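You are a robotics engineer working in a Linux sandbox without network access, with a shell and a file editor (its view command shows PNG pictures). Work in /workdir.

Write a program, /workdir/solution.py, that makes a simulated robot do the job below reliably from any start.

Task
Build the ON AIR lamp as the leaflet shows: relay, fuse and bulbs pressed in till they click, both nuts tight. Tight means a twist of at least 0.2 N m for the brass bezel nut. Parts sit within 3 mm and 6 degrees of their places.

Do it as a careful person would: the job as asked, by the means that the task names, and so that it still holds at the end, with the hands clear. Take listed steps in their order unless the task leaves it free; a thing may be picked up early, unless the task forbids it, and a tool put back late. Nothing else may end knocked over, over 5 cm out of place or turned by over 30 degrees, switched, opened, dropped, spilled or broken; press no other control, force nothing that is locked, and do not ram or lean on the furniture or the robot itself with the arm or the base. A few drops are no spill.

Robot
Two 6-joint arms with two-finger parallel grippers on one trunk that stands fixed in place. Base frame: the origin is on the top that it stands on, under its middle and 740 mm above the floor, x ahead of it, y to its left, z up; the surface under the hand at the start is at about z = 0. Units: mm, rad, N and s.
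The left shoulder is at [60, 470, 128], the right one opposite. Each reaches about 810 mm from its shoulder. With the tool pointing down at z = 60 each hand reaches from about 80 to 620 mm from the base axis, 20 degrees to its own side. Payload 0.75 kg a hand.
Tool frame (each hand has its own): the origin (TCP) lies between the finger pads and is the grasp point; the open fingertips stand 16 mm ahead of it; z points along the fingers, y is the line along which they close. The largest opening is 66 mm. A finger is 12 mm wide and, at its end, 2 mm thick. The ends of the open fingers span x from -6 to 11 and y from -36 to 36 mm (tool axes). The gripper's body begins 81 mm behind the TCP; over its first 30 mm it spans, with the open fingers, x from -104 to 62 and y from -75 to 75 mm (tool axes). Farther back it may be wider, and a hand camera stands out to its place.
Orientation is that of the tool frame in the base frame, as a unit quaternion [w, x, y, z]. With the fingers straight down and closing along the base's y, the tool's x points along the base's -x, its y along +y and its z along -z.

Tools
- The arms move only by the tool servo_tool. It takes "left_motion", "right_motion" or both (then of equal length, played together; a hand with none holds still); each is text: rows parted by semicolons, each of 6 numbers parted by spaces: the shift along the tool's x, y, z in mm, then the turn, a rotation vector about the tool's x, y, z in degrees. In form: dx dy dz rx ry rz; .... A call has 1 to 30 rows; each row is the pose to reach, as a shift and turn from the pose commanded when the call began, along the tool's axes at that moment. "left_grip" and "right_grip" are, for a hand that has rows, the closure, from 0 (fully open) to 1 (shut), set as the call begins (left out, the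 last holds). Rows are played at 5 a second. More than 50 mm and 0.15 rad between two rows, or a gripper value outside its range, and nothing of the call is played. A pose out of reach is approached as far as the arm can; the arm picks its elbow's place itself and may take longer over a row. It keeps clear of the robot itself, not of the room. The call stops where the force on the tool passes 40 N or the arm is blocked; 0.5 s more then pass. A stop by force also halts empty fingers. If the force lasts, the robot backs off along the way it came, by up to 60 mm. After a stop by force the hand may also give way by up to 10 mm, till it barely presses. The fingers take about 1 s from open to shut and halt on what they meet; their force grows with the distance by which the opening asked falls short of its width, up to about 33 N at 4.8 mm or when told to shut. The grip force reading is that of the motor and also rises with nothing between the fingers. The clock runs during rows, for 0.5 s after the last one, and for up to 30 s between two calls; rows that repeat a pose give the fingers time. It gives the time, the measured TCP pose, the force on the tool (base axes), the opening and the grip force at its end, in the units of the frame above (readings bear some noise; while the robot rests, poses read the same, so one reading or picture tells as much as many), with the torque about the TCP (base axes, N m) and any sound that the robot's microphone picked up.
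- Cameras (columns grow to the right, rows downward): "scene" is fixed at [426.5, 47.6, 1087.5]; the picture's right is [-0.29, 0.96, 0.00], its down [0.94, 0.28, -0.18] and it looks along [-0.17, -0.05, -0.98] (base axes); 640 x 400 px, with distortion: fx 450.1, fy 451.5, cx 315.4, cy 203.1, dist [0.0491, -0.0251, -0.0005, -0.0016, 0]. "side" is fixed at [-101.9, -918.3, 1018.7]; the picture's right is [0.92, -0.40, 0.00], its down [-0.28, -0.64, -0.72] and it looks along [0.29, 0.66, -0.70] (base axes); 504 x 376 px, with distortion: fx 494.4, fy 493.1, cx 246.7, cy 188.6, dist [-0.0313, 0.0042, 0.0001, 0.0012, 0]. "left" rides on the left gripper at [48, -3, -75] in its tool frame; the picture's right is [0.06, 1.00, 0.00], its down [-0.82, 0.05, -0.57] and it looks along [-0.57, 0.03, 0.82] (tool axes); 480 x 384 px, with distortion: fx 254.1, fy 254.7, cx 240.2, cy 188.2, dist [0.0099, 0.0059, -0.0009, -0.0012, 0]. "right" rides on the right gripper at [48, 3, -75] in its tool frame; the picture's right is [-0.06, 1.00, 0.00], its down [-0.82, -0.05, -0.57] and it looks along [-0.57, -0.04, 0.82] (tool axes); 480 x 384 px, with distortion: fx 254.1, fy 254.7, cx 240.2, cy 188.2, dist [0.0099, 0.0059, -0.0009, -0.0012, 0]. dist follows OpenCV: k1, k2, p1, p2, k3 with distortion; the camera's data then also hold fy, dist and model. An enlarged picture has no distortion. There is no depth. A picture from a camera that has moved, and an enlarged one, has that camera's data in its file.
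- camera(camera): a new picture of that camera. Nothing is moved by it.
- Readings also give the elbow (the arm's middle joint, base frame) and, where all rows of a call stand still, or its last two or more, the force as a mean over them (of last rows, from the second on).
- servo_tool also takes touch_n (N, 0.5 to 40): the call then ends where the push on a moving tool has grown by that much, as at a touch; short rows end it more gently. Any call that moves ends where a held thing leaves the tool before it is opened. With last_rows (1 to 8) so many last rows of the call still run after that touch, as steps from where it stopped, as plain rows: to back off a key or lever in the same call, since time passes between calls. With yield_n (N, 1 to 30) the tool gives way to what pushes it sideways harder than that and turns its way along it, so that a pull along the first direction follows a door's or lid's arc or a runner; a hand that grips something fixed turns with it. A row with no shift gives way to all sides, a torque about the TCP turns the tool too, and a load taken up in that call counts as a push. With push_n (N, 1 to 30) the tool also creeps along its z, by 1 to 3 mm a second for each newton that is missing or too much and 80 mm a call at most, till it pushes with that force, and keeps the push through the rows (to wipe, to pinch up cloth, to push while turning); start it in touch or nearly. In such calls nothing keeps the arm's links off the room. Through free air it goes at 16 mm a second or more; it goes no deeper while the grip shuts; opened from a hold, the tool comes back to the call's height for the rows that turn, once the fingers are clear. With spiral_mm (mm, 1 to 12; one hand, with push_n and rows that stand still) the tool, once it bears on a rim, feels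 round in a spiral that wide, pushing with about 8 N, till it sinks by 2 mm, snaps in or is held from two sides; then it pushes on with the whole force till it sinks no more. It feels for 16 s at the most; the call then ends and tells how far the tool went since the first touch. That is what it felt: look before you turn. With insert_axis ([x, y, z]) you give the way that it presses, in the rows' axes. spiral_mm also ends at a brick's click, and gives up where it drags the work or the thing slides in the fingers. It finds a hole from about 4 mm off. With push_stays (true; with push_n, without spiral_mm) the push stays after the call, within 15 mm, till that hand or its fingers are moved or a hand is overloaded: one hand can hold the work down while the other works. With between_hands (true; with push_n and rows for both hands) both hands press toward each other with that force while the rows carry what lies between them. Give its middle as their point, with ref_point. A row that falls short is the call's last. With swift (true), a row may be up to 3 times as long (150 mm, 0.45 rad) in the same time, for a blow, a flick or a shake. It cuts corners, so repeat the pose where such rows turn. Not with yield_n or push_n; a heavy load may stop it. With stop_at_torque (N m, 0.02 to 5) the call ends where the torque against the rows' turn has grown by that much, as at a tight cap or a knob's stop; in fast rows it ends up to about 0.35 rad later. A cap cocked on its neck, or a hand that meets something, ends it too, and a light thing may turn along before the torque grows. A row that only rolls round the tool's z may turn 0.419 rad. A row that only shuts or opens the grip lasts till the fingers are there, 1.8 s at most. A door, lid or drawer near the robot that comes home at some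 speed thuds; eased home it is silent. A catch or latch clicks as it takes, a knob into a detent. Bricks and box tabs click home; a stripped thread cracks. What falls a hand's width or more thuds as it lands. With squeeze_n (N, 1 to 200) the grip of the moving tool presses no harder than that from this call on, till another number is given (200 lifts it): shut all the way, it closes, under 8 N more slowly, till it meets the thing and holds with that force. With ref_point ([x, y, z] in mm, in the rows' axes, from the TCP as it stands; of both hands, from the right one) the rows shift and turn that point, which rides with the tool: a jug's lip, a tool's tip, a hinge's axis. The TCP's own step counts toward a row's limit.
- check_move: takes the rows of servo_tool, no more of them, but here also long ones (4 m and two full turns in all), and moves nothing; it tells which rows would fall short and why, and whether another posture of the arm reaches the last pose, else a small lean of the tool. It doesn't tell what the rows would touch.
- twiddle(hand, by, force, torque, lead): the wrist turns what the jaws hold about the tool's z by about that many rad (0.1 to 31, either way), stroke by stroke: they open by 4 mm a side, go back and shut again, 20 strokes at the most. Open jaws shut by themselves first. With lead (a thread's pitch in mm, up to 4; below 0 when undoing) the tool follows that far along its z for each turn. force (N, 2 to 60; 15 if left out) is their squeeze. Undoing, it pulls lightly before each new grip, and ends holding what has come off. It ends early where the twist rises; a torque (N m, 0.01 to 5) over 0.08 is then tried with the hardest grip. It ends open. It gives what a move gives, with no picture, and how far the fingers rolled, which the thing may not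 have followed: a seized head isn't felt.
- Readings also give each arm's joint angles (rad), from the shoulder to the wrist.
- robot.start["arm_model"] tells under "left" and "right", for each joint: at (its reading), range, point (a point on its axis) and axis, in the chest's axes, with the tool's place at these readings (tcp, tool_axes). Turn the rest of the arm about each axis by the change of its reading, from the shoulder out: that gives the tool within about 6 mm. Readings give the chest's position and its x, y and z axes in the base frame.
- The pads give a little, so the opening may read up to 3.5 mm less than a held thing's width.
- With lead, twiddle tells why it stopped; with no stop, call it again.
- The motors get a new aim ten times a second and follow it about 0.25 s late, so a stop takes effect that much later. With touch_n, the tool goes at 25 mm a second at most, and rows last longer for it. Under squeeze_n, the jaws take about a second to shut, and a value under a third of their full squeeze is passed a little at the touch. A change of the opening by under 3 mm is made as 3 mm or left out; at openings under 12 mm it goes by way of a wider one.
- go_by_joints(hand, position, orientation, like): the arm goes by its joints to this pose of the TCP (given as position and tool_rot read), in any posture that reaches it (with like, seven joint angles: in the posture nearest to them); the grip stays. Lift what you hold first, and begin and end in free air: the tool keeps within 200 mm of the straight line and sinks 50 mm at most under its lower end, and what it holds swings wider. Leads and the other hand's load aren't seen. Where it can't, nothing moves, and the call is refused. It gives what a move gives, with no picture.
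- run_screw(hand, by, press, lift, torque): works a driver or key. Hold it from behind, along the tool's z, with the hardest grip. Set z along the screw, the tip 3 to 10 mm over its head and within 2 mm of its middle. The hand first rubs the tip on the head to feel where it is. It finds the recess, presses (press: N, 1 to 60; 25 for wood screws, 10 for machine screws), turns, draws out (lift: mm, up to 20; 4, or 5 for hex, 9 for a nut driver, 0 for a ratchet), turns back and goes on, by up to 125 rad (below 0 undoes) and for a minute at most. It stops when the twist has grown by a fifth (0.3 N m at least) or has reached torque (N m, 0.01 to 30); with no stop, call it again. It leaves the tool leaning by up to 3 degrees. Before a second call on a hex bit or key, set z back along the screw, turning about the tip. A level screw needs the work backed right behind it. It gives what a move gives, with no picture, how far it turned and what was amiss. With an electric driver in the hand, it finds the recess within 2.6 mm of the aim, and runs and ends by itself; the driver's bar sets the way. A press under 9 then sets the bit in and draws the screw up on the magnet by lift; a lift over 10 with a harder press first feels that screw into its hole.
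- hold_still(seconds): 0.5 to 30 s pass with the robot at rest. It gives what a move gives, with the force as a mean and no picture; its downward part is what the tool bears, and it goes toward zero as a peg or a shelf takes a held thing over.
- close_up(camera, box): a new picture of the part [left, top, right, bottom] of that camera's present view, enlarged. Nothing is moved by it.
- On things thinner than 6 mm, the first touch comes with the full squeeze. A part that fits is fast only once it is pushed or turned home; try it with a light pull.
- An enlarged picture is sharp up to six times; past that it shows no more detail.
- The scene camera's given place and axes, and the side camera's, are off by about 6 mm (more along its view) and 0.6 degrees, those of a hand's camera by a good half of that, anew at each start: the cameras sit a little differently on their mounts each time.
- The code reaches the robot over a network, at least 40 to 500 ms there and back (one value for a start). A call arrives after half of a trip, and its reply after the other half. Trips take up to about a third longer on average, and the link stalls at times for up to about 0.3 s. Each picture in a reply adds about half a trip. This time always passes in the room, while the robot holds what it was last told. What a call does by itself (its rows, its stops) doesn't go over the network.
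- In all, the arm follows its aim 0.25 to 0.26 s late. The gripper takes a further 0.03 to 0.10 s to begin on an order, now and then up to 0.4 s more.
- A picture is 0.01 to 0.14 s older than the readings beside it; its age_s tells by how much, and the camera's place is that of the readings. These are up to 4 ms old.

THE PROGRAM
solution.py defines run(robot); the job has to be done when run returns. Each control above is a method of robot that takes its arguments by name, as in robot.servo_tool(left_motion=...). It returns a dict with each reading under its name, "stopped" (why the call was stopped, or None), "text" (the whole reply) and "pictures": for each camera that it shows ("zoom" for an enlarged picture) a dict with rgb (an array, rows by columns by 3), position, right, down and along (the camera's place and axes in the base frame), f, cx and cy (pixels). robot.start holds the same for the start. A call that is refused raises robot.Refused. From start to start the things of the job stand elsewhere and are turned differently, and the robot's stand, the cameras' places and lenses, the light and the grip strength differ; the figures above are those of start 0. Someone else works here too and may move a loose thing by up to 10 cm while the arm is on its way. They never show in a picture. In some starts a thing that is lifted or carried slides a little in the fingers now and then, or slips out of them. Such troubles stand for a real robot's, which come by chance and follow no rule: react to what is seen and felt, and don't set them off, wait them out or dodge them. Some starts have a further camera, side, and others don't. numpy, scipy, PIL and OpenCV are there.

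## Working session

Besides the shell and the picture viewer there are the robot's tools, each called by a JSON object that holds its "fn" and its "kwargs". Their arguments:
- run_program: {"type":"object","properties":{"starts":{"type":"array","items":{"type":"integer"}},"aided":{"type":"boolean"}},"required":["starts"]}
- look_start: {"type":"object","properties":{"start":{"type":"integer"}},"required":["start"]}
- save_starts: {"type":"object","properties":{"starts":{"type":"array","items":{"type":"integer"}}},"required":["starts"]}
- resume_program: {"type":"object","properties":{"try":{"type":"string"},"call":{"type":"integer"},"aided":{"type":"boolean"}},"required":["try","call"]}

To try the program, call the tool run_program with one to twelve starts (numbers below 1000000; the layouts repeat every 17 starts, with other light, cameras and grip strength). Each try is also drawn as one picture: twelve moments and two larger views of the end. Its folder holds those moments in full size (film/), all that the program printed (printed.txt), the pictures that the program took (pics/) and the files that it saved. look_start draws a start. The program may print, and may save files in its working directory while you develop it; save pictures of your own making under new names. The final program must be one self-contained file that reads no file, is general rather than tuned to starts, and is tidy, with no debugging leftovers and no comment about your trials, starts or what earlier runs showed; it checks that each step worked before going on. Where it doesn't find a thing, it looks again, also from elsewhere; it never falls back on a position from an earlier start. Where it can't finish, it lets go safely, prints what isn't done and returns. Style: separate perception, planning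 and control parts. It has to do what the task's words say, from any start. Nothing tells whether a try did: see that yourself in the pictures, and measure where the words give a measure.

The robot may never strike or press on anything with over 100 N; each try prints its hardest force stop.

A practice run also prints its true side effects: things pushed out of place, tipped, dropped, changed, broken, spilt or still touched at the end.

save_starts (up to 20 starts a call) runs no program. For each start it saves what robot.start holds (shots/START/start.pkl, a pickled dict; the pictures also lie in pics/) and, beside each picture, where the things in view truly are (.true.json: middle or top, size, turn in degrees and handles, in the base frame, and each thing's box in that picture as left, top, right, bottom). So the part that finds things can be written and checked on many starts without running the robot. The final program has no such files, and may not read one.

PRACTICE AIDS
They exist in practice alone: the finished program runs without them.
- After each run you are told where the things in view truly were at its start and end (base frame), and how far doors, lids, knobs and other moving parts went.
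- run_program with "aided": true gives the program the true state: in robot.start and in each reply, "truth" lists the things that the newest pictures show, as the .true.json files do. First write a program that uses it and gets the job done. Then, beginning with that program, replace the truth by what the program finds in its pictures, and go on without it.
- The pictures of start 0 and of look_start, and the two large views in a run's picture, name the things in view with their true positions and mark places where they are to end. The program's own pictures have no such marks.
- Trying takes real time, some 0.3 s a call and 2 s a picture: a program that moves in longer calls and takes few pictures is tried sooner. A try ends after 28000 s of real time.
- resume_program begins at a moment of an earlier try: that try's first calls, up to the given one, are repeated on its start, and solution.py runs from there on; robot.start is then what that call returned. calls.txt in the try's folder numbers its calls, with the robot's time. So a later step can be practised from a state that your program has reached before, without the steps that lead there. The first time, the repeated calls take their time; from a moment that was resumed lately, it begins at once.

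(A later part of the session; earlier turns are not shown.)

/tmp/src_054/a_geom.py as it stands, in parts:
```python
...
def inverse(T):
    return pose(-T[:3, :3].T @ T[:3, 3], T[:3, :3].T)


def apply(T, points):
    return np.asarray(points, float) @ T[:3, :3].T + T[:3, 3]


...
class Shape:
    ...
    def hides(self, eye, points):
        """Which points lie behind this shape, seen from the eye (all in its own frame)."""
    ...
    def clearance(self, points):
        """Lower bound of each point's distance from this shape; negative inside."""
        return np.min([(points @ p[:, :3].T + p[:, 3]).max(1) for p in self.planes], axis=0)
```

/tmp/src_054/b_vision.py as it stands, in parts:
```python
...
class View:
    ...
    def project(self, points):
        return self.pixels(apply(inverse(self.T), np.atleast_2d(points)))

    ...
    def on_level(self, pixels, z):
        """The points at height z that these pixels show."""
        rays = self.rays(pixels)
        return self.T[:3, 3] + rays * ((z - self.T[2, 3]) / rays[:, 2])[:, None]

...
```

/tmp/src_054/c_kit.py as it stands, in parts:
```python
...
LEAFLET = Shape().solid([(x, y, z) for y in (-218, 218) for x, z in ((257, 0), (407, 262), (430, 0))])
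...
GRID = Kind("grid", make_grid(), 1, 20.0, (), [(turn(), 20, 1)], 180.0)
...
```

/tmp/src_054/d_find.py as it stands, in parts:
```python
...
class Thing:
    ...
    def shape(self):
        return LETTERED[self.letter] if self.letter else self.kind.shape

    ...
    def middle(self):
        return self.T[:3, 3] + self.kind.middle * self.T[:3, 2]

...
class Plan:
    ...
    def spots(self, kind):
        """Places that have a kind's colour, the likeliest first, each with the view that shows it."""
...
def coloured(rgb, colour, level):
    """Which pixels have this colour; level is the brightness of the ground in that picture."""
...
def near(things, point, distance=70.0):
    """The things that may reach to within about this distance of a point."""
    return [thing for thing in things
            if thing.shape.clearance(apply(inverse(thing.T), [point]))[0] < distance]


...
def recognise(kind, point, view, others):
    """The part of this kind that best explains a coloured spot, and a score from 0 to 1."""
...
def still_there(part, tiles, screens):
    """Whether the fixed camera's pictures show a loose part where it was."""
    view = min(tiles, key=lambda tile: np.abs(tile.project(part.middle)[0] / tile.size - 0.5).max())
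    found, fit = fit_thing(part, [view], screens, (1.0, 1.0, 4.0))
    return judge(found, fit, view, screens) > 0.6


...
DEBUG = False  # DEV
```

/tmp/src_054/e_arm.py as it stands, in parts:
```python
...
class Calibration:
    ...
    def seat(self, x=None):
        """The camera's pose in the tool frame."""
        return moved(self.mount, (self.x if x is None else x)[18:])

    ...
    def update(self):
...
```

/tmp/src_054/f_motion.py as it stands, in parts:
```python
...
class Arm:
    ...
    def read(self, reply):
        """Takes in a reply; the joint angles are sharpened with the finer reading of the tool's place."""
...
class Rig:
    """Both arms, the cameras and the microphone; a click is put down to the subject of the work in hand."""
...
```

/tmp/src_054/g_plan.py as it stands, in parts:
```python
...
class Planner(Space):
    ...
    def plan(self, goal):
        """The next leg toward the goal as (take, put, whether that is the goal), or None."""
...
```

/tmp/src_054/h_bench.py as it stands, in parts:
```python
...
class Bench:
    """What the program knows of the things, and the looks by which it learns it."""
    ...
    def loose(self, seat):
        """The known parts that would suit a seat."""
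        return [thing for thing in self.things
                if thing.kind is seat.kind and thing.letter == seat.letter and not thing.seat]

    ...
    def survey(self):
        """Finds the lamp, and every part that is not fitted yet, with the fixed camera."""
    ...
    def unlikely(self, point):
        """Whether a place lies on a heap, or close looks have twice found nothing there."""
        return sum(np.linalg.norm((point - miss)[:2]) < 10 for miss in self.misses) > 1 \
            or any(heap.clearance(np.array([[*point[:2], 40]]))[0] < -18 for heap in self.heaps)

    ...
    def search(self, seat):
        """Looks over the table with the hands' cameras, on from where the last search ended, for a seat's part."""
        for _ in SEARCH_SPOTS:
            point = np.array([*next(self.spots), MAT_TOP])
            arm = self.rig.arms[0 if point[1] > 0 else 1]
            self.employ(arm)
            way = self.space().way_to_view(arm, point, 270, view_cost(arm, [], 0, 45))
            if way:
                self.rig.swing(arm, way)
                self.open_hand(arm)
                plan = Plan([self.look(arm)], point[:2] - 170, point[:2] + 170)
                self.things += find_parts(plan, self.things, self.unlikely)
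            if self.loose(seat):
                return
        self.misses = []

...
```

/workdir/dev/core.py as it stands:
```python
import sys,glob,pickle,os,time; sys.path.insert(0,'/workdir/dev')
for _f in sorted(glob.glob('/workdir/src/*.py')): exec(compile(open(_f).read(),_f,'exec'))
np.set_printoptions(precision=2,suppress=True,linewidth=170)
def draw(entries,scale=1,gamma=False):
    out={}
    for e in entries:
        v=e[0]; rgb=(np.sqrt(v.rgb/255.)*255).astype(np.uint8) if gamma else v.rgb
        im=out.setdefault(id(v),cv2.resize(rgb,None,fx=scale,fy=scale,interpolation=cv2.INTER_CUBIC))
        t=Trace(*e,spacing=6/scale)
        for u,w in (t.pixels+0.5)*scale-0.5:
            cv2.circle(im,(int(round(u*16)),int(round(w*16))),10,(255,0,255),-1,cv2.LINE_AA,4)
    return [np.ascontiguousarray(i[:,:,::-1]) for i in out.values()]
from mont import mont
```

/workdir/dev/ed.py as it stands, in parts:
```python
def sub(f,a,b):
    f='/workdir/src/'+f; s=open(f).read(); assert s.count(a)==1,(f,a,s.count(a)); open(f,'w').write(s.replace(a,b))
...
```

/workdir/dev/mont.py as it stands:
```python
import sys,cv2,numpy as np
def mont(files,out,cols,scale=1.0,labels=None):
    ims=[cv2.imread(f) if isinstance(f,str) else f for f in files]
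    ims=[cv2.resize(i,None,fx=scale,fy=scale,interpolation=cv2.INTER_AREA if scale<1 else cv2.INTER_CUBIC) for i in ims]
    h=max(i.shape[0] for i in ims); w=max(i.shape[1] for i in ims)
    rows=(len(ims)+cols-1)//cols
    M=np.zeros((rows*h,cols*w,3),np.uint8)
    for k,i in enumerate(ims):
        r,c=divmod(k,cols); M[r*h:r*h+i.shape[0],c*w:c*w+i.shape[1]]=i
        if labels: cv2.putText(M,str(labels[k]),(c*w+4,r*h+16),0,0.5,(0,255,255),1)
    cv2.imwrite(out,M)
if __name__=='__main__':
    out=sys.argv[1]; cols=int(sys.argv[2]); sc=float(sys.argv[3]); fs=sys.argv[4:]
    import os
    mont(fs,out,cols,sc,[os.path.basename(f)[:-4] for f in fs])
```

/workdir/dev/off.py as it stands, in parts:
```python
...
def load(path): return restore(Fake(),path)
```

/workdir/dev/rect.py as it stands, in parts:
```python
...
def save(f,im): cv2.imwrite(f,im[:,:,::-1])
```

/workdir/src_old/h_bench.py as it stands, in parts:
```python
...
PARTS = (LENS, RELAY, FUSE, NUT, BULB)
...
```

View /workdir/runs/054_start304/film.png

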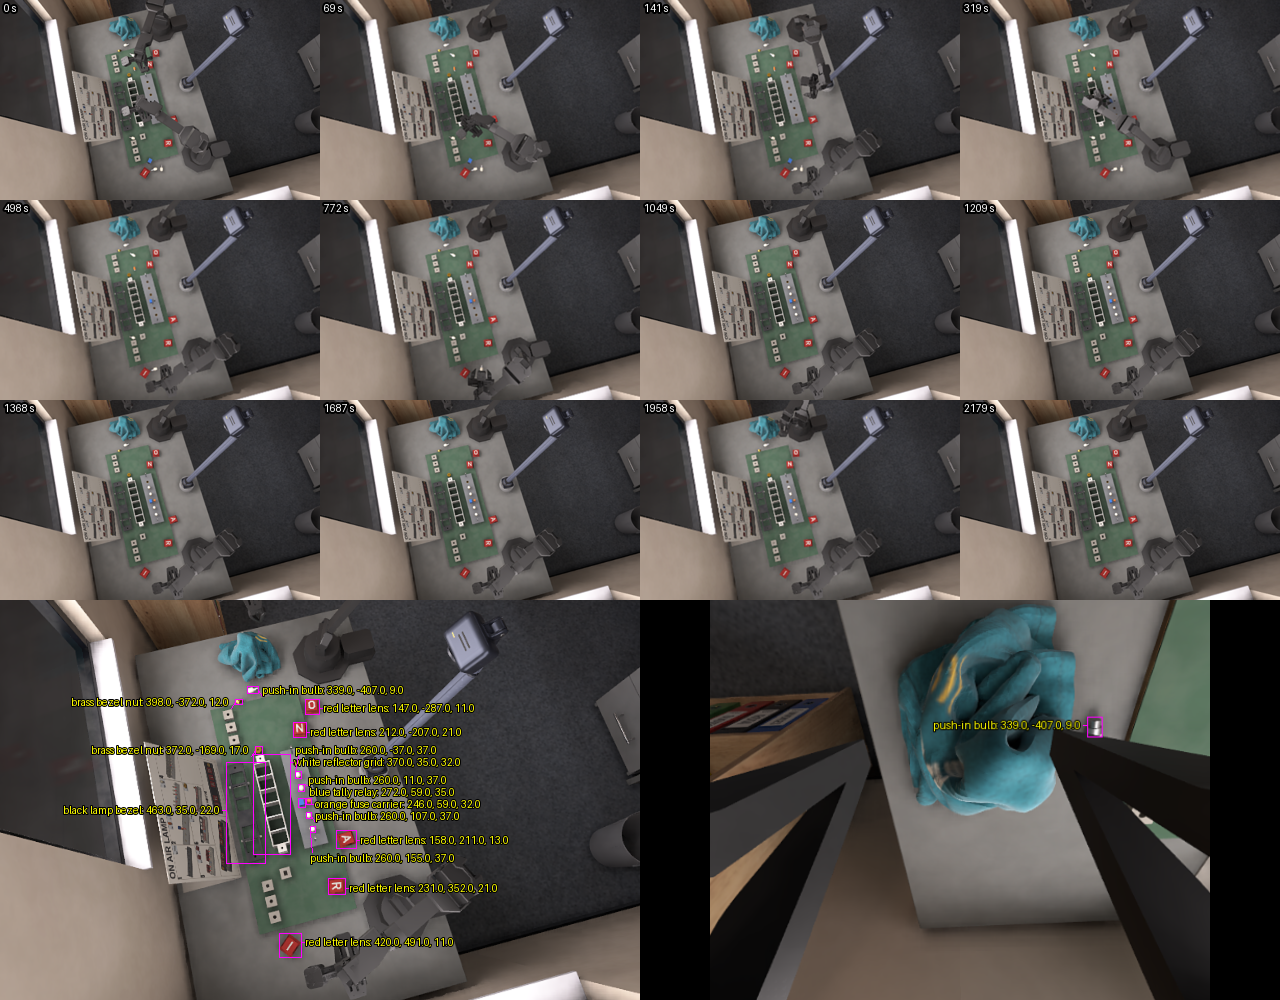

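```bash
cd /workdir; stat -c '%y %n' runs/054_start3*/printed.txt | cut -c12-19,36-; cat dev/off.py | head -60; grep -n "def \|^class " src/d_find.py; sed -n '/^def find_heaps/,/^def [a-z_]*(.*$/p' src/d_find.py; sed -n '/^def find_parts/,/^def still/p' src/d_find.py
```

```text
09:57:51 runs/054_start301/printed.txt
09:54:51 runs/054_start302/printed.txt
09:55:03 runs/054_start303/printed.txt
09:49:11 runs/054_start304/printed.txt
09:52:29 runs/054_start305/printed.txt
09:56:46 runs/054_start306/printed.txt
10:00:02 runs/054_start307/printed.txt
09:53:45 runs/054_start308/printed.txt
09:56:17 runs/054_start309/printed.txt
09:59:54 runs/054_start310/printed.txt
09:51:48 runs/054_start311/printed.txt
09:51:59 runs/054_start312/printed.txt
from harness import *
class Fake:
    start=None; Refused=Exception
def load(path): return restore(Fake(),path)
7:class Thing:
10:    def __init__(self, kind, T, letter=None):
14:    def __str__(self):
18:    def shape(self):
22:    def middle(self):
25:    def at(self, T):
28:    def displacement(self, motion):
34:def entries(view, camera, things, screens=()):
41:def find_board(view, things):
56:def fit_camera(views, camera, things, screens, spread, reaches, pivot=None):
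60:    def placed(x):
67:def locate_hand_camera(view, doubt, things, screens):
71:    def refined(start, reaches=(12, 9, 7, 5, 4, 3, 2, 2)):
74:    def aimed(start):
91:def tile_boxes(view, points, zoom):
106:class Plan:
109:    def __init__(self, views, low, high, z=18.0):
123:    def spots(self, kind):
143:def without_holes(mask, largest):
148:def coloured(rgb, colour, level):
159:def find_heaps(view):
172:def colour_share(thing, view, screens=()):
189:def near(things, point, distance=70.0):
195:def fit_thing(thing, views, screens, doubt, slide=False, axes=np.eye(3)):
203:    def placed(x):
206:    def layout(x):
220:def read_letter(lens, view):
235:def rest_poses(kind, point, others):
249:def sunk(thing):
254:def judge(thing, fit, view, screens):
262:def recognise(kind, point, view, others):
290:def find_parts(plan, known, unlikely, least=0.5):
321:def still_there(part, tiles, screens):
328:def has_left(thing, view, screens):
330:    def layout(x):
341:def measure_loose(part, views, screens):
355:def measure_held(part, tool, view, touched):
374:def measure_seated(part, views, screens, entry):
386:def measure_frame(thing, view, screens, wide):
396:def at_rest(thing, others):
408:def mosaic(tiles, points):
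423:def covered(view, points):
429:def frame_candidates(thing, view, mask):
434:    def slid(yaw):
444:def misfits(thing):
450:def find_frame(thing, tiles, screens):
455:    def refined(start):
460:    def improved(best, starts):
def find_heaps(view):
    """The cloth that lies about on the table, as convex heaps."""
    mask = cv2.morphologyEx(coloured(view.rgb, "teal", view.level).astype(np.uint8), cv2.MORPH_OPEN, np.ones((3, 3)))
    mask, heaps = cv2.morphologyEx(mask, cv2.MORPH_CLOSE, np.ones((7, 7))), []
    for contour in cv2.findContours(mask, cv2.RETR_EXTERNAL, cv2.CHAIN_APPROX_SIMPLE)[0]:
        if cv2.contourArea(contour) > 300:
            low, high = (view.on_level(cv2.convexHull(contour)[:, 0], z) for z in (0.0, 55.0))
            middle = (high.min(0) + high.max(0)) / 2
            if not ground(middle) and (np.abs(middle[:2]) < (350, 750)).all():
                heaps.append(Shape().solid(np.vstack([low, high, middle + 0.65 * (high - middle) + 35 * UP])))
    return heaps


def colour_share(thing, view, screens=()):
def find_parts(plan, known, unlikely, least=0.5):
    """The parts in a plan that are missing among the known things; unlikely tells which places to pass over."""
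    found, wanted = [], {kind: kind.count - sum(thing.kind is kind for thing in known) for kind in PARTS}
    for kind in PARTS:
        options, tried = [], []
        for point, view in plan.spots(kind):
            if sum(score > least + 0.12 for _, score in options) >= wanted[kind] or len(tried) > 24:
                break
            taken = [thing for thing in known + found + [thing for thing, score in options if score > least]
                     if thing.kind in PARTS or thing.kind is GRID and not thing.fitted and kind.colours[-1] == "white"]
            eye, end = view.T[:3, 3], view.on_level(view.project(point), -5)
            covers = [(LEAFLET, np.eye(4))] + [(thing.shape, inverse(thing.T)) for thing in taken]
            if any(np.linalg.norm(point - other) < 6 for other in tried) or any(
                    shape.hides(apply(T, eye), apply(T, end))[0] for shape, T in covers):
                continue
            tried.append(point)
            thing, score = recognise(kind, point, view, known + found)
            if thing and not unlikely(thing.middle):
                options.append((thing, score))
            if DEBUG: print("   spot", kind.name, point.round(), round(score, 2))  # DEV
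        chosen = []
        for thing, score in sorted(options, key=lambda option: -option[1]):
            if score > least and len(chosen) < wanted[kind] and not any(
                    np.linalg.norm(thing.middle - other.middle) < 12 or thing.letter and thing.letter == other.letter
                    for other in chosen + found + [other for other in known if other.kind.colours]):
                thing.score = score  # DEV
                chosen.append(thing)
        found += chosen
    return found


def still_there(part, tiles, screens):
```

```bash
cd /workdir; sed -n 1,140p src/d_find.py; cat runs/054_start304/pics/008_zoom.json | head -40 | tr -d ' \n'; echo; sed -n 1,14p runs/054_start304/calls.txt | cut -c1-160
```

```text
# ======================================================================================
# Perception, part 2: finding the board and the parts.
# ======================================================================================

class Thing:
    """The board, the base or a part at a pose in the world; a part first gets a seat, then it is fitted there."""

    def __init__(self, kind, T, letter=None):
        self.kind, self.T, self.letter = kind, T, letter
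        self.seat, self.fitted, self.failures, self.tried = None, kind is BASE, 0, []

    def __str__(self):
        return f"{self.kind.name} {self.letter}" if self.letter else self.kind.name

    @property
    def shape(self):
        return LETTERED[self.letter] if self.letter else self.kind.shape

    @property
    def middle(self):
        return self.T[:3, 3] + self.kind.middle * self.T[:3, 2]

    def at(self, T):
        return Thing(self.kind, T, self.letter)

    def displacement(self, motion):
        """The farthest that a motion takes any corner."""
        corners = apply(self.T, self.shape.corners[0])
        return np.linalg.norm(apply(motion, corners) - corners, axis=1).max()


def entries(view, camera, things, screens=()):
    """The layout for fit_edges of some things in one view; they hide each other, and screens hide them."""
    to_camera = inverse(camera)
    placed = [(thing.shape, to_camera @ thing.T) for thing in list(things) + list(screens)]
    return [(view, shape, T, placed[:k] + placed[k + 1:]) for k, (shape, T) in enumerate(placed[:len(things)])]


def find_board(view, things):
    """The world's pose in the robot's base frame, roughly, from a whole picture of the fixed camera."""
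    maps, best = view.edge_maps(1.0), (-1.0, None)
    middle = view.on_level([view.size / 2], MAT_TOP)[0]
    for yaw in range(-12, 13, 2):
        guess = shift(300, np.clip(middle[1], -80, 80)) @ turn(z=yaw) @ shift(-40, 0, 0)
        for reach in (80, 8):
            traces = [Trace(*entry, spacing=3) for entry in entries(view, inverse(guess) @ view.given, things)]
            slide, score = best_slide(traces, maps, reach, 2 if reach > 8 else 1)
            pixel = view.project(guess[:3, 3] + 20 * UP)
            guess = shift(*(view.on_level(pixel + slide, 20) - view.on_level(pixel, 20))[0]) @ guess
        best = max(best, (score, guess), key=lambda pair: pair[0])
    return best[1]


def fit_camera(views, camera, things, screens, spread, reaches, pivot=None):
    """The camera's pose that lays these things on the pictures' edges, and the fit."""
    pivot = camera if pivot is None else shift(*pivot)

    def placed(x):
        return moved(pivot, x) @ inverse(pivot) @ camera
    fit = fit_edges(lambda x: [entry for view in views for entry in entries(view, placed(x), things, screens)],
                    spread, reaches, spacing=6)
    return placed(fit.x), fit


def locate_hand_camera(view, doubt, things, screens):
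    """Fits the pose of a hand's camera, starting from view.T, which is that far off (mm, degrees)."""
    reach, spread = 3 * np.hypot(doubt[0] / 200, np.radians(doubt[1])) * view.focal[0], np.repeat(doubt, 3)

    def refined(start, reaches=(12, 9, 7, 5, 4, 3, 2, 2)):
        return fit_camera([view], start, things, screens(start), 2 * spread + np.repeat((1, 0.3), 3), reaches)

    def aimed(start):
        traces = [Trace(*entry, spacing=6) for entry in entries(view, start, things, screens(start))]
        slide, score = best_slide(traces, view.edge_maps(2.0), min(reach, 70), 2)
        return score, start @ turn(*np.degrees([slide[1], -slide[0]] / view.focal), 0)
    if reach < 5:
        return refined(view.T, (5, 3, 2, 2))
    random, best = np.random.default_rng(0), refined(view.T)
    for count in (8, 30, 60):
        if best[1].support > 0.8 or best[1].count < 60:
            break
        offsets = random.normal(0, spread * (1, 1, 0.6, 0, 0, 0.8), (count, 6))
        starts = [aimed(view.T @ from_vector(offset)) for offset in offsets]
        starts = [start for _, start in sorted(starts, key=lambda pair: -pair[0])[:3]] + [best[0]]
        best = max([best] + [refined(start) for start in starts], key=lambda found: found[1].support)
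    return best


def tile_boxes(view, points, zoom):
    """Boxes of the picture whose enlargements together show these points."""
    pixels, size = view.project(points), view.size / zoom
    pixels, boxes = pixels[view.contains(pixels, 2)], []
    while len(pixels):
        corner = pixels[pixels[:, 1].argmin()]
        options = [np.clip(corner - size * (share, 0.08), 0, view.size - size) for share in np.arange(0.08, 1, 0.12)]
        covers = [(np.abs(pixels - option - size / 2) < size * 0.44).all(1) | (pixels == corner).all(1)
                  for option in options]
        best = int(np.argmax([cover.sum() for cover in covers]))
        boxes.append(np.r_[options[best], options[best] + size])
        pixels = pixels[~covers[best]]
    return boxes


class Plan:
    """The table seen from straight above, pieced together from views; one pixel is one millimetre."""

    def __init__(self, views, low, high, z=18.0):
        self.views, self.low, self.z = views, np.array(low, float), z
        grid = np.stack(np.meshgrid(np.arange(low[0], high[0]), np.arange(low[1], high[1]), [z], indexing="ij"), -1)
        points, shape = grid.reshape(-1, 3), grid.shape[:2]
        self.rgb, self.source = np.zeros(shape + (3,), np.uint8), np.full(shape, -1)
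        inset = np.zeros(shape)
        for k, view in enumerate(views):
            pixels = view.project(points).reshape(shape + (2,))
            depth = np.minimum(pixels, view.size - 1 - pixels).min(-1)
            better = depth > inset
            self.rgb[better] = view.sample(pixels, view.rgb)[better]
            self.source[better], inset[better] = k, depth[better]
        self.level = float(np.median(self.rgb[self.source >= 0][:, 1])) if (self.source >= 0).any() else 1.0

    def spots(self, kind):
        """Places that have a kind's colour, the likeliest first, each with the view that shows it."""
        found = []
        for colour in kind.colours:
            mask = cv2.morphologyEx(coloured(self.rgb, colour, self.level).astype(np.uint8), cv2.MORPH_CLOSE,
                                    np.ones((1, 1) if colour == "white" else (4, 4), np.uint8))
            if kind in (NUT, LENS):
                mask = without_holes(mask, 900 if kind is LENS else 90)
            depth = cv2.GaussianBlur(cv2.distanceTransform(mask, cv2.DIST_L2, 5), (0, 0), 1.5)
            least, most = {LENS: (10, 60), NUT: (2.2 if colour == "brass" else 9, 14)}.get(kind, (3.5, 1e4))
            merit = depth if colour != "white" else depth / 20
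            if kind is BULB:
                bright = np.sqrt(self.rgb.min(2).astype(np.float32))
                merit = cv2.GaussianBlur(bright, (0, 0), 4) - 0.5 * cv2.GaussianBlur(bright, (0, 0), 12)
            peaks = (merit >= cv2.dilate(merit, np.ones((15, 15)))) & (depth > least) & (depth < most)
            found += [(merit[i, j], np.r_[self.low + (i, j), self.z], self.views[self.source[i, j]])
                      for i, j in np.argwhere(peaks)]
        return [spot[1:] for spot in sorted(found, key=lambda spot: -spot[0])]
{"position":[301.8,427.4,1456.3],"right":[-0.9687,0.2482,0.0],"down":[0.2398,0.9359,-0.2582],"along":[-0.0641,-0.2501,-0.9661],"f":1302.3,"cx":449.7,"cy":468.1,"age_s":0.133}
1 1.1 s go_by_joints
2 2.2 s go_by_joints
3 7.7 s servo_tool
4 13.8 s servo_tool
5 14.2 s camera
6 15.5 s close_up
7 16.1 s close_up
8 16.7 s close_up
9 37.5 s servo_tool
10 38.8 s hold_still
11 39.2 s camera
12 45.8 s servo_tool
13 47.2 s hold_still
14 47.5 s camera
```

{"fn": "save_starts", "kwargs": {"starts": [304]}}

```text
shots/304: start.pkl, pics/000_scene.true.json, pics/000_right.true.json, pics/000_left.true.json, pics/000_side.true.json
```

```bash
cd /workdir; cat dev/sv.py | head -50; sed -n 140,158p src/d_find.py; sed -n 232,289p src/d_find.py; cat runs/054_start304/pics/007_scene.json | tr -d ' \n'; echo; cat runs/054_start304/pics/546_scene.json | tr -d ' \n'; ls runs/054_start304/pics | grep -A8 "484_scene.json" | tr '\n' ' '; sed -n '/^class View/,/def project/p' src/b_vision.py
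```

```text
from pl import *
def surveys():
    out={}
    for r in sorted(glob.glob('/workdir/runs/01[45]_*')):
        P=load(os.path.basename(r)); out[int(r.split('start')[1])]=P
    things=[Thing('board',BOARD,np.eye(4)),Thing('grid',GRID,shift(110,0,10)),Thing('bezel',BEZEL,shift(203,0,18))]
    for r in ('005_start1','005_start4','005_start7','005_start13','006_start2','006_start6'):
        S=pickle.load(open(f'/workdir/runs/{r}/survey.pkl','rb')); full=View(S['scene']); tiles=[View(p) for p in S['tiles']]
        W=find_board(full,things); cam,f=fit_camera(tiles,inverse(W)@full.given,things,(),[10,10,10,1,1,1],(12,8,5,4,3,2),pivot=(90,0,20))
        for v in tiles+[full]: v.T=cam
        t=S['truth']; out[int(r.split('start')[1])]=dict(full=full,tiles=tiles,truth=t['things'] if isinstance(t,dict) else t,y0=S['y0'])
    for P in out.values():
        P.pop('data',0); P.pop('trails',0); P.pop('cal',0)
        for v in P['tiles']+[P['full']]: v.tone=None
    return dict(sorted(out.items(),key=lambda e:e[0]%17))
def all_surveys():
    f='/workdir/dev/surveys.pkl'
    if not os.path.exists(f): pickle.dump(surveys(),open(f,'wb'))
    for s,P in pickle.load(open(f,'rb')).items():
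        for v in P['tiles']+[P['full']]: revive(v)
        yield s,P
        for v in P['tiles']+[P['full']]: v.tone=None; v._maps={}
if __name__=='__main__':
    ims=[];lab=[]
    for s,P in all_surveys():
        ims.append(Plan(P['tiles'],(-150,-520),(320,520)).rgb[::-1,::-1,::-1]); lab.append(s)
    mont(ims[:9],'view/a.png',3,0.62,lab[:9]); mont(ims[9:],'view/b.png',3,0.62,lab[9:])
        return [spot[1:] for spot in sorted(found, key=lambda spot: -spot[0])]


def without_holes(mask, largest):
    _, labels, stats, _ = cv2.connectedComponentsWithStats(1 - mask, connectivity=4)
    return mask | (stats[:, cv2.CC_STAT_AREA] < largest)[labels].astype(np.uint8)


def coloured(rgb, colour, level):
    """Which pixels have this colour; level is the brightness of the ground in that picture."""
    r, g, b = np.moveaxis(rgb.astype(np.float32) + 3, -1, 0)
    return {"red": lambda: (r > 2.1 * g) & (r > 2.0 * b) & (g < 1.45 * b),
            "orange": lambda: ((r > 1.22 * g) | (r > 250)) & (g > 1.3 * b) & (g < 2.7 * b) & (r > 1.7 * b),
            "brass": lambda: (r > 0.9 * g) & (r < 1.65 * g) & (g > 1.4 * b),
            "teal": lambda: (g > 1.4 * r) & (b > 1.55 * r) & (b < 1.4 * g),
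            "blue": lambda: (b > 1.6 * r) & (b > 1.3 * g),
            "white": lambda: np.minimum(np.minimum(r, g), 1.1 * b) > min(1.5 * level, 215)}[colour]()


    return lens, match


def rest_poses(kind, point, others):
    """How a part may lie near a point: (turns, height of its middle, how likely)."""
    outward = np.asarray(point[:2]) - MAT_CENTRE
    rim = np.abs(np.abs(outward) - MAT_HALF)
    levels = {ground(point), ground(point, others), *((0.0, MAT_TOP) if rim.min() < 10 else ())}
    grounds = [(np.eye(4), level) for level in levels]
    for k in np.flatnonzero(rim < 25):
        slope = np.cross(UP, np.eye(3)[k]) * np.sign(outward[k]) * (14 if kind is LENS else 25)
        grounds.append((turn(*slope), MAT_TOP / 2))
    for (slope, level), (rest, height, odds) in itertools.product(grounds, kind.rests):
        yaws = np.arange(0, max(kind.period, 1) if abs(rest[2, 2]) > 0.99 else 360, 12.0)
        yield [slope @ turn(z=yaw) @ rest for yaw in yaws], level + height, odds


def sunk(thing):
    """How deep a thing reaches into the table or the mat."""
    return max(-FLOOR.clearance(apply(thing.T, thing.shape.cloud)).min(), 0.0)


def judge(thing, fit, view, screens):
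    """How well a fitted part agrees with a view, from 0 to 1."""
    if any(other.shape.clearance(apply(inverse(other.T), [thing.middle]))[0] < 2 for other in screens):
        return 0.0
    share = colour_share(thing, view, view.screens + screens) if thing.kind.colours else 1.0
    return fit.support * min(share / (0.35 if thing.kind is LENS else 0.75), 1) * fit.count / (fit.count + 8)


def recognise(kind, point, view, others):
    """The part of this kind that best explains a coloured spot, and a score from 0 to 1."""
    screens, ray = near(others, point), view.project(point)
    scale = view.focal[0] / np.linalg.norm(point - view.T[:3, 3])
    maps, best = view.edge_maps(min(0.9 * scale, 2.5)), (None, 0.0)
    for turns, height, odds in rest_poses(kind, point, screens):
        middle, options = view.on_level(ray, height)[0], []
        for T in turns:
            thing = Thing(kind, shift(*middle) @ T @ shift(z=-kind.middle))
            trace = Trace(*entries(view, view.T, [thing], view.screens)[0], spacing=max(2.5, scale))
            if len(trace) > 10:
                slide, score = best_slide([trace], maps, (9 if kind is LENS else 6) * scale, 1 + (scale > 2))
                options.append((score, thing.at(shift(*(view.on_level(ray + slide, height)[0] - middle)) @ thing.T)))
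        peaks = [option for k, option in enumerate(options)
                 if option[0] >= max(options[k - 1][0], options[(k + 1) % len(options)][0])]
        for _, start in sorted(peaks, key=lambda option: -option[0])[:4]:
            thing, fit = fit_thing(start, [view], screens, (2.0, 2.5, 12.0))
            match = 1.0
            if kind is LENS:
                thing, match = read_letter(thing, view)
                thing, fit = fit_thing(thing, [view], screens, (1.5, 2.5, 8.0))
                thing, match = read_letter(thing, view)
            score = judge(thing, fit, view, screens) * min(match / 0.8, 1) * odds - 0.015 * sunk(thing)
            if score > best[1]:
                best = (thing, score)
    return best


{"position":[301.8,427.4,1456.3],"right":[-0.9687,0.2482,0.0],"down":[0.2398,0.9359,-0.2582],"along":[-0.0641,-0.2501,-0.9661],"f":435.3,"cx":315.4,"cy":203.1,"fy":436.6,"dist":[0.0491,-0.0251,-0.0005,-0.0016,0],"model":"radial","age_s":0.113}
{"position":[301.8,427.4,1456.3],"right":[-0.9687,0.2482,0.0],"down":[0.2398,0.9359,-0.2582],"along":[-0.0641,-0.2501,-0.9661],"f":435.3,"cx":315.4,"cy":203.1,"fy":436.6,"dist":[0.0491,-0.0251,-0.0005,-0.0016,0],"model":"radial","age_s":0.126}484_scene.json 484_scene.png 485_zoom.json 485_zoom.png 486_zoom.json 486_zoom.png 487_zoom.json 487_zoom.png 490_left.json class View:
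    """One picture with its lens and the camera's pose."""

    def __init__(self, picture, T=None):
        raw = picture["rgb"]
        self.rgb = np.where(raw > 250, raw, np.minimum(raw * picture.get("gains", 1.0), 255)).astype(np.uint8)
        self.focal = np.array([picture["f"], picture.get("fy", picture["f"])], float)
        self.centre = np.array([picture["cx"], picture["cy"]], float)
        self.dist = np.array(picture.get("dist", np.zeros(5)), float)
        axes = np.stack([picture["right"], picture["down"], picture["along"]], 1)
        self.given = pose(picture["position"], Rotation.from_matrix(axes).as_matrix())
        self.T = self.given if T is None else T
        self.size = np.array(self.rgb.shape[1::-1])
        self.tone = cv2.GaussianBlur(np.sqrt(raw.astype(np.float32) + 4), (0, 0), 0.7)
        self.level, self.screens, self._maps = float(np.median(self.rgb[..., 1])), [], {}

    def pixels(self, local):
        """Pixels of points given in the camera's own frame."""
        x, y = (local[:, :2] / np.maximum(local[:, 2:], 1.0)).T
        k1, k2, p1, p2, k3 = self.dist
        r2 = x * x + y * y
        near = np.minimum(r2, 2.5)
        gain = 1 + near * (k1 + near * (k2 + near * k3))
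        return self.centre + self.focal * np.stack([x * gain + 2 * p1 * x * y + p2 * (r2 + 2 * x * x),
                                                    y * gain + p1 * (r2 + 2 * y * y) + 2 * p2 * x * y], 1)

    def project(self, points):
```

```bash
cd /workdir/dev; cat > replay.py <<'EOF'
"""first survey of a try, from its saved pictures"""
from off import *
import core, json
from PIL import Image
G=core.__dict__
def pic(f):
    d=json.load(open(f[:-4]+'.json')); d['rgb']=np.array(Image.open(f).convert('RGB')); return d
class Replay:
    Refused=KeyError
    def __init__(s,run,start):
        s.start=pickle.load(open(f'/workdir/shots/{start}/start.pkl','rb'))
        for n in ('scene','left','right'): s.start['pictures'][n]=pic(f'/workdir/runs/{run}/pics/000_{n}.png')
        s.files=iter([f for f in sorted(glob.glob(f'/workdir/runs/{run}/pics/*.png'),key=lambda f:int(os.path.basename(f).split('_')[0])) if ('scene' in f or 'zoom' in f) and '/000_' not in f])
    def camera(s,camera): return {'pictures':{camera:pic(next(s.files))}}
    def close_up(s,camera,box): return {'pictures':{'zoom':pic(next(s.files))}}
KEEP={}
_fp=G['find_parts']
def fp(plan,*a,**k): KEEP['plan']=plan; return _fp(plan,*a,**k)
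G['find_parts']=fp
for n in ('dev_note','dev_things'): G[n]=lambda *a,**k:None
Bench.park=lambda s,a:None
def first(run,start=304):
    b=Bench(Rig(Replay(run,start))); b.survey(); return b
if __name__=='__main__':
    G['DEBUG']=True
    b=first(sys.argv[1])
    for t in b.things: print(t,t.middle.round(),round(getattr(t,'score',0),2))
    p=np.array([79,-442,9.0])
    for h in b.heaps: print('heap',h.corners[0].min(0).round(),h.corners[0].max(0).round(),h.clearance(np.array([[79,-442,40.0]])),h.clearance(p[None]))
    P=KEEP['plan']; im=P.rgb[::-1,::-1].copy(); m=coloured(P.rgb,'white',P.level)[::-1,::-1]; print('level',P.level,P.rgb[int(79+160)-3:int(79+160)+4,int(-442+520)])
    im2=im.copy(); im2[m]=(255,0,255); Image.fromarray(np.vstack([im,im2])).save('/tmp/plan.png')
EOF
timeout 300 python replay.py 054_start304 2>&1 | cut -c1-200
```

```text
   spot lens [-98. 179.  18.] 0.91
   spot lens [-27. 318.  18.] 0.96
   spot lens [-111. -314.   18.] 0.96
   spot lens [ -48. -244.   18.] 0.93
   spot lens [161. 458.  18.] 0.95
   spot relay [112. 394.  18.] 0.85
   spot fuse [  64. -241.   18.] 0.58
   spot fuse [ 113. -205.   18.] 0.25
   spot nut [ 113. -204.   18.] 0.84
   spot nut [  0. 120.  18.] 0.28
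   spot nut [ 0. 71. 18.] 0.22
   spot nut [  0. -25.  18.] 0.29
   spot nut [  1. -74.  18.] 0.27
   spot nut [   1. -122.   18.] 0.27
   spot nut [ 133. -402.   18.] 0.61
   spot nut [  87. -436.   18.] 0.63
   spot bulb [185. 228.  18.] 0.75
   spot bulb [  50. -342.   18.] 0.77
   spot bulb [ 92. 451.  18.] 0.72
   spot bulb [ 54. 461.  18.] 0.75
   spot bulb [ 177. -354.   18.] 0.23
   spot bulb [ 176. -322.   18.] 0.19
   spot bulb [ 176. -304.   18.] 0.34
   spot bulb [ 177. -272.   18.] 0.23
   spot bulb [ 177. -253.   18.] 0.4
   spot bulb [ 195. -354.   18.] 0.17
   spot bulb [ 176. -371.   18.] 0.02
   spot bulb [ 195. -322.   18.] 0.24
   spot bulb [ 195. -253.   18.] 0.36
   spot bulb [ 195. -372.   18.] 0.17
   spot bulb [ 195. -303.   18.] 0.21
   spot bulb [ 195. -271.   18.] 0.21
   spot bulb [176. 301.  18.] 0.27
   spot bulb [176. 269.  18.] 0.07
   spot bulb [131. 225.  18.] 0.31
   spot bulb [110. 225.  18.] 0.31
   spot bulb [110. 244.  18.] 0.37
   spot bulb [130. 245.  18.] 0.34
   spot bulb [195. 251.  18.] 0.22
   spot bulb [176. 251.  18.] 0.25
board [ 0.  0. 20.] 0
base [ 0.  0. 20.] 0
grid [110.   0.  31.] 0
bezel [204.  -1.  19.] 0
lens O [-113. -320.   17.] 0.96
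lens R [-29. 317.  26.] 0.96
lens I [160. 456.  15.] 0.95
lens N [ -48. -240.   28.] 0.93
lens A [-101.  177.   20.] 0.91
relay [111. 393.  18.] 0.85
fuse [  65. -243.   17.] 0.58
nut [ 112. -204.   19.] 0.84
nut [  86. -438.    8.] 0.63
bulb [  49. -341.   19.] 0.77
bulb [183. 229.  19.] 0.75
bulb [ 54. 462.   9.] 0.75
bulb [ 91. 450.   9.] 0.72
heap [ -43. -683.    0.] [ 169. -455.   90.] [18.93] [34.96]
level 124.0 [[179 181 176]
 [255 254 250]
 [255 255 252]
 [255 255 253]
 [255 255 253]
 [255 255 253]
 [255 255 254]]
```

```bash
cd /workdir/dev; sed -n 186,194p ../src/d_find.py; sed -n 319,354p ../src/d_find.py; grep -n "misses\|unlikely\|find_parts" ../src/*.py *.py | grep -v "^replay" | cut -c1-170; ls -d ../runs/0[2-5]* | wc -l; python - <<'EOF'
import pickle
L=pickle.load(open('layouts.pkl','rb')); print(type(L), list(L)[:20] if isinstance(L,dict) else len(L)); k=list(L)[0]; print(str(L[k])[:700])
EOF
```

```text
    return float(np.any([coloured(rgb, colour, view.level) for colour in thing.kind.colours], 0).mean())


def near(things, point, distance=70.0):
    """The things that may reach to within about this distance of a point."""
    return [thing for thing in things
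            if thing.shape.clearance(apply(inverse(thing.T), [point]))[0] < distance]




def still_there(part, tiles, screens):
    """Whether the fixed camera's pictures show a loose part where it was."""
    view = min(tiles, key=lambda tile: np.abs(tile.project(part.middle)[0] / tile.size - 0.5).max())
    found, fit = fit_thing(part, [view], screens, (1.0, 1.0, 4.0))
    return judge(found, fit, view, screens) > 0.6


def has_left(thing, view, screens):
    """Whether a close view shows clearly that a loose thing is no longer where it was."""
    def layout(x):
        return entries(view, view.T, [thing.at(shift(*x) @ thing.T)], screens)
    points = Trace(*layout(np.zeros(3))[0]).points
    if len(points) < (25 if thing.kind in PARTS else 60):
        return False
    scale = view.focal[0] / np.median(np.linalg.norm(apply(thing.T, points) - view.T[:3, 3], axis=1))
    fit = fit_edges(layout, (3.0, 3.0, 3.0), np.maximum(scale * np.array([5, 4, 3, 2.5]), 3))
    return fit.support < (0.62 if thing.kind is GRID else 0.34) and not (
        thing.kind.colours and colour_share(thing, view, screens) > 0.15)


def measure_loose(part, views, screens):
    """A loose part as close views show it, and a score from 0 to 1."""
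    spread = 10.0 if part.kind in PARTS else 2.0
    starts = [fit_thing(part, [view], screens, (4.0, 4.0, 0.7 * spread), slide=True)[0] for view in views]
    if part.kind in PARTS:
        starts += [recognise(part.kind, part.middle, view, screens)[0] for view in views]
    options = []
    for start in [part] + [start for start in starts if start and start.letter == part.letter]:
        for doubt in ((3.0, 3.0, spread), (1.5, 1.5, 0.6 * spread)):
            start, fit = fit_thing(start, views, screens, doubt)
        options.append((start, np.mean([judge(start, fit, view, screens) for view in views])))
    return max(options, key=lambda option: option[1])


../src/d_find.py:290:def find_parts(plan, known, unlikely, least=0.5):
../src/d_find.py:291:    """The parts in a plan that are missing among the known things; unlikely tells which places to pass over."""
../src/d_find.py:307:            if thing and not unlikely(thing.middle):
../src/h_bench.py:19:        self.rig, self.scene, self.heaps, self.misses, self.alarms = rig, None, [], [], []
../src/h_bench.py:93:        self.things += find_parts(plan, self.things, self.unlikely)
../src/h_bench.py:96:    def unlikely(self, point):
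../src/h_bench.py:98:        return sum(np.linalg.norm((point - miss)[:2]) < 10 for miss in self.misses) > 1 \
../src/h_bench.py:148:                self.things += find_parts(plan, self.things, self.unlikely)
../src/h_bench.py:151:        self.misses = []
../src/h_bench.py:257:                self.misses.append(part.middle)
../src/z_dev.py:36:        pickle.dump(dict(n=n, arms=job.rig.arms, gains=job.rig.gains, clicked=[sum(STEPS, []).index(s) for s in job.rig.clicked if s], scene=job.bench.
det1.py:7:    return [board,grid,bez],find_parts(plan,[board,grid,bez],{k:k.count for k in (LENS,RELAY,FUSE,NUT,BULB)}),(sg,sb)
harness.py:18:    b.scene=C['scene']; b.misses=C['misses']; b.heaps=[Shape().solid(h) for h in C.get('heaps',[])]; b.alarms=C.get('alarms',[]); b.things=[]
122
<class 'dict'> [17, 1, 2, 20, 4, 22, 6, 7, 25, 9, 27, 11, 29, 13, 31, 32, 33]
(-65.0, [('board', array([[1., 0., 0., 0.],
       [0., 1., 0., 0.],
       [0., 0., 1., 0.],
       [0., 0., 0., 1.]]), None), ('grid', array([[ 9.99997700e-01,  3.62630903e-04, -2.11374854e-03,
         1.10173043e+02],
       [-3.71639437e-04,  9.99990844e-01, -4.26304229e-03,
         1.53482723e-01],
       [ 2.11218328e-03,  4.26381804e-03,  9.99988679e-01,
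         1.11026367e+01],
       [ 0.00000000e+00,  0.00000000e+00,  0.00000000e+00,
         1.00000000e+00]]), None), ('bezel', array([[ 9.99999201e-01,  2.37097091e-04, -1.24197373e-03,
         2.03015541e+02],
       [-2.22696929e-04,  9.99932903e-01,  1.15819126e-02,
        -2.15491969e-01],
       [ 1.24463644e-03, -1.158162
```

```bash
cd /workdir/dev; python - <<'EOF'
import re
p='../src/d_find.py'; s=open(p).read()
a=s.index('def find_parts('); b=s.index('def still_there(')
open('old_find.txt','w').write(s[a:b].replace('def find_parts','def old_find_parts').replace('unlikely(thing.middle)','unlikely(thing)'))
new='''def candidates(plan, kind, known, unlikely):
    """Parts of one kind, each with its score, that may lie at the spots which no known thing explains."""
    options, tried, wanted = [], [], kind.count - sum(thing.kind is kind for thing in known)
    for point, view in plan.spots(kind):
        if sum(score > GOOD_MATCH for _, score in options) >= wanted or len(tried) > 24:
            break
        taken = [thing for thing in known + [thing for thing, score in options if score > FAIR_MATCH]
                 if thing.kind in PARTS or thing.kind is GRID and not thing.fitted and "white" in kind.colours]
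        eye, end = view.T[:3, 3], view.on_level(view.project(point), -5)
        covers = [(LEAFLET, np.eye(4))] + [(thing.shape, inverse(thing.T)) for thing in taken]
        if any(np.linalg.norm(point - other) < 6 for other in tried) or any(
                shape.hides(apply(T, eye), apply(T, end))[0] for shape, T in covers):
            continue
        tried.append(point)
        thing, score = recognise(kind, point, view, known)
        if thing and not unlikely(thing):
            thing.score = score  # DEV
            options.append((thing, score))
        if DEBUG: print("   spot", kind.name, point.round(), round(score, 2))  # DEV
    return options


def overlap(a, b):
    """Whether two parts lie so much in the same place that only one of them can be true."""
    return bool(np.linalg.norm(a.middle - b.middle) < 12 or near([a], b.middle, 0) or near([b], a.middle, 0))


def likeliest(options, known):
    """The candidates that go with each other and with the known things; the better of two rivals wins."""
    chosen = []
    for thing, score in sorted(options, key=lambda option: -option[1]):
        others = chosen + [other for other in known if other.kind in PARTS]
        if score > FAIR_MATCH and sum(other.kind is thing.kind for other in others) < thing.kind.count and not any(
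                overlap(thing, other) or thing.letter and thing.letter == other.letter for other in others):
            chosen.append(thing)
    return chosen


def find_parts(plan, known, unlikely, kinds=PARTS):
    """The parts in a plan that are missing among the known things; unlikely tells which finds to pass over.

    Kinds that share a colour vie for the same spots.
    """
    options = []
    for kind in kinds:
        settled = [thing for thing in likeliest(options, known) if not set(thing.kind.colours) & set(kind.colours)]
        options += candidates(plan, kind, known + settled, unlikely)
    return likeliest(options, known)


'''
s=s[:a]+new+s[b:]
s=s.replace('''# ======================================================================================

class Thing:''','''# ======================================================================================

FAIR_MATCH, GOOD_MATCH = 0.5, 0.62  # Scores from which a find counts, and from which the looking ends.


class Thing:''',1)
s=re.sub(r'\n{4,}','\n\n\n',s) if False else s
open(p,'w').write(s)
from ed import *
sub('h_bench.py','''    def unlikely(self, point):
        """Whether a place lies on a heap, or close looks have twice found nothing there."""
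        return sum(np.linalg.norm((point - miss)[:2]) < 10 for miss in self.misses) > 1 \\
            or any(heap.clearance(np.array([[*point[:2], 40]]))[0] < -18 for heap in self.heaps)
''','''    def unlikely(self, part):
        """Whether a find lies on a heap, or close looks have twice found no such part there."""
        return sum(miss.kind is part.kind and overlap(miss, part) for miss in self.misses) > 1 \\
            or any(heap.clearance(np.array([[*part.middle[:2], 40]]))[0] < -18 for heap in self.heaps)
''')
sub('h_bench.py','self.misses.append(part.middle)','self.misses.append(part)')
sub('h_bench.py','''        """Looks over the table with the hands' cameras, on from where the last search ended, for a seat's part."""
''','''        """Looks over the table with the hands' cameras, on from where the last search ended, for a seat's part.

        It may turn up in the place of a loose part that was taken for something else.
        """
        certain = [thing for thing in self.things if thing.seat or thing.kind not in PARTS]
''')
sub('h_bench.py','''                self.things += find_parts(plan, self.things, self.unlikely)
            if self.loose(seat):
''','''                for part in find_parts(plan, certain, self.unlikely, [seat.kind]):
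                    if part.letter == seat.letter:
                        self.things = [thing for thing in self.things if thing in certain or not overlap(thing, part)]
                        self.things.append(part)
            if self.loose(seat):
''')
EOF
sed -n 28,40p ../src/z_dev.py | cut -c1-600; sed -n 10,30p harness.py | cut -c1-260
cat > regress.py <<'EOF'
from replay import *
exec(open('/workdir/dev/old_find.txt').read(),G)
G['find_parts']=lambda plan,*a,**k:(KEEP.update(plan=plan),[])[1]
k,n=int(sys.argv[1]),int(sys.argv[2]); seen={}
for d in sorted(glob.glob('/workdir/runs/0[2-5]*'),reverse=True):
    if glob.glob(d+'/pics/007_scene.png'): seen.setdefault(int(d.split('start')[1]),os.path.basename(d))
for s,run in list(seen.items())[k::n]:
    try: b=first(run)
    except Exception as e: print(run,'skip',repr(e)[:60]); continue
    memo={}; rec=G['recognise']
    def cached(kind,point,view,others):
        key=(kind.name,tuple(point),tuple(sorted(tuple(t.middle.round(3)) for t in near(others,point))))
        if key not in memo: memo[key]=rec(kind,point,view,others)
        return memo[key]
    G['recognise']=cached
    old=G['old_find_parts'](KEEP['plan'],b.things,b.unlikely); new=core_find(KEEP['plan'],b.things,b.unlikely); G['recognise']=rec
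    def only(A,B): return [f"{t}{t.middle[:2].round()}{t.score:.2f}" for t in A if not any(str(t)==str(u) and np.linalg.norm(t.middle-u.middle)<4 for u in B)]
    print(run,len(old),len(new),'old only',only(old,new),'new only',only(new,old),flush=True)
EOF
sed -i 's/^_fp=G\[.find_parts.\]/_fp=core_find=G["find_parts"]/' replay.py
nohup python regress.py 0 2 > /tmp/rg0.txt 2>&1 &
nohup python regress.py 1 2 > /tmp/rg1.txt 2>&1 &
sleep 240; cat /tmp/rg0.txt /tmp/rg1.txt | cut -c1-220
```

```text
            u, w = np.clip(v.project(found.middle)[0], 0, v.size).astype(int) * k  # DEV
            im = cv2.copyMakeBorder(im, 240, 240, 240, 240, 0)[w:w + 480, u:u + 480]  # DEV
        ims.append(im)  # DEV
    for j, im in enumerate(ims): cv2.imwrite(f"fit{DEVSTATE['n']:03d}{'abcd'[j]}.jpg", im)  # DEV
def dev_checkpoint(job):  # DEV
    n = getattr(job.rig.robot, "n", None)  # DEV
    if isinstance(n, int):  # DEV
        import pickle  # DEV
        pickle.dump(dict(n=n, arms=job.rig.arms, gains=job.rig.gains, clicked=[sum(STEPS, []).index(s) for s in job.rig.clicked if s], scene=job.bench.scene, stale=job.stale, arm=job.worker.arm and job.worker.arm.name, misses=job.bench.misses, heaps=[h.corners[0] for h in job.bench.heaps], alarms=job.bench.alarms, things=[(t.kind.name, t.T, t.letter, t.fitted, t.failures, t.seat and sum(STEPS, []).index(t.seat)) for t in job.bench.things], seats=[[STEPS[k].index(s) for s in step] for k, step in enumerate(job.open_seats)]), open(f"ck{n:04d}.pkl", "wb"))  # DEV
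        print("ck", n, end=" ")  # DEV
            if r.get('truth'): s.truth=r['truth']['things'] if isinstance(r['truth'],dict) else r['truth']
            return r
        return g
def restore(robot,path):
    C=pickle.load(open(glob.glob('/workdir/runs/'+path)[0],'rb'))
    rig=Rig.__new__(Rig); rig.robot=Counter(robot,C['n']); rig.arms=C['arms']; rig.subject=None; rig.gains=C.get('gains',dict(scene=1.0,left=1.0,right=1.0)); rig.clicked={sum(STEPS,[])[k] for k in C.get('clicked',C.get('wclicks',[]))}; rig.reply={'time_s':0}
    for a in rig.arms: a.calibration.proven=True
    job=Job.__new__(Job); job.rig=rig; job.bench=b=Bench(rig); job.worker=Worker(b); job.stale=C['stale']
    b.scene=C['scene']; b.misses=C['misses']; b.heaps=[Shape().solid(h) for h in C.get('heaps',[])]; b.alarms=C.get('alarms',[]); b.things=[]
    ALL=sum(STEPS,[]); job.worker.arm=next((a for a in rig.arms if a.name==C['arm']),None)
    for k,T,l,f,n,se in C['things']:
        t=Thing(KINDS[k],T,l); t.fitted=f; t.failures=n; t.seat=None if se is None else ALL[se]; b.things.append(t)
    job.manners={s:[] for s in ALL}; job.open_seats=[[STEPS[k][i] for i in s] for k,s in enumerate(C['seats'])]
    return job
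def whole(robot):
    go(Job(Counter(robot)))
class Enough(Exception): pass
def go(job,limit=float(os.environ.get('L',0)) or None,nsteps=None):
    t=time.time(); sys.stdout.reconfigure(line_buffering=True)
    if nsteps: job.open_seats=job.open_seats[:nsteps]
    ck=core.dev_checkpoint
054_start312 14 14 old only [] new only []
054_start310 14 14 old only [] new only []
054_start307 14 14 old only [] new only []
054_start304 13 14 old only ['nut[  86. -438.]0.63'] new only ['bulb[  87. -440.]0.81', 'nut[ 139. -408.]0.61']
054_start302 14 14 old only [] new only []
053_start209 14 14 old only [] new only []
051_start225 14 14 old only [] new only []
048_start212 13 13 old only [] new only []
048_start210 14 14 old only [] new only []
048_start205 14 14 old only [] new only []
048_start202 14 14 old only [] new only []
046_start2022 14 14 old only [] new only []
046_start2020 14 14 old only [] new only []
046_start2018 14 14 old only [] new only []
046_start2016 14 14 old only [] new only []
046_start2010 14 14 old only [] new only []
044_start102 14 14 old only [] new only []
043_start111 14 14 old only [] new only []
043_start109 14 14 old only [] new only []
043_start107 14 14 old only [] new only []
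054_start311 14 14 old only [] new only []
054_start309 14 14 old only [] new only []
054_start306 14 14 old only [] new only []
054_start303 14 14 old only [] new only []
054_start301 14 14 old only [] new only []
051_start227 14 14 old only [] new only []
049_start208 14 14 old only [] new only []
048_start211 14 14 old only [] new only []
048_start207 14 14 old only [] new only []
048_start204 14 14 old only [] new only []
048_start201 14 14 old only [] new only []
046_start2021 14 14 old only [] new only []
046_start2019 14 14 old only [] new only []
046_start2017 14 14 old only [] new only []
046_start2012 14 14 old only [] new only []
046_start2007 14 14 old only [] new only []
043_start112 14 14 old only [] new only []
043_start110 14 14 old only [] new only []
043_start108 14 14 old only [] new only []
```

```bash
pgrep -af regress.py | cut -c1-120; cat /tmp/rg0.txt /tmp/rg1.txt | wc -l; cat /tmp/rg0.txt /tmp/rg1.txt | grep -v "14 14 old only \[\] new only \[\]" | cut -c1-220; cd /workdir; grep -n "GOOD_MATCH\|def overlap\|certain" src/*.py | cut -c1-150
```

```text
75
054_start304 13 14 old only ['nut[  86. -438.]0.63'] new only ['bulb[  87. -440.]0.81', 'nut[ 139. -408.]0.61']
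048_start212 13 13 old only [] new only []
040_start1079 13 13 old only [] new only []
034_start60 13 13 old only [] new only []
src/d_find.py:7:FAIR_MATCH, GOOD_MATCH = 0.5, 0.62  # Scores from which a find counts, and from which the looking ends.
src/d_find.py:297:        if sum(score > GOOD_MATCH for _, score in options) >= wanted or len(tried) > 24:
src/d_find.py:315:def overlap(a, b):
src/h_bench.py:142:        certain = [thing for thing in self.things if thing.seat or thing.kind not in PARTS]
src/h_bench.py:152:                for part in find_parts(plan, certain, self.unlikely, [seat.kind]):
src/h_bench.py:154:                        self.things = [thing for thing in self.things if thing in certain or not overlap(thing, part)]
src/h_bench.py:215:        certain = 4 * np.sqrt(fit.covariance[0, 0] + fit.covariance[1, 1] + 9 * fit.covariance[5, 5])
src/h_bench.py:216:        if fit.count > 80 and fit.support > 0.75 and slide > 1.5 and base.displacement(motion) > max(2.5, certain):
```

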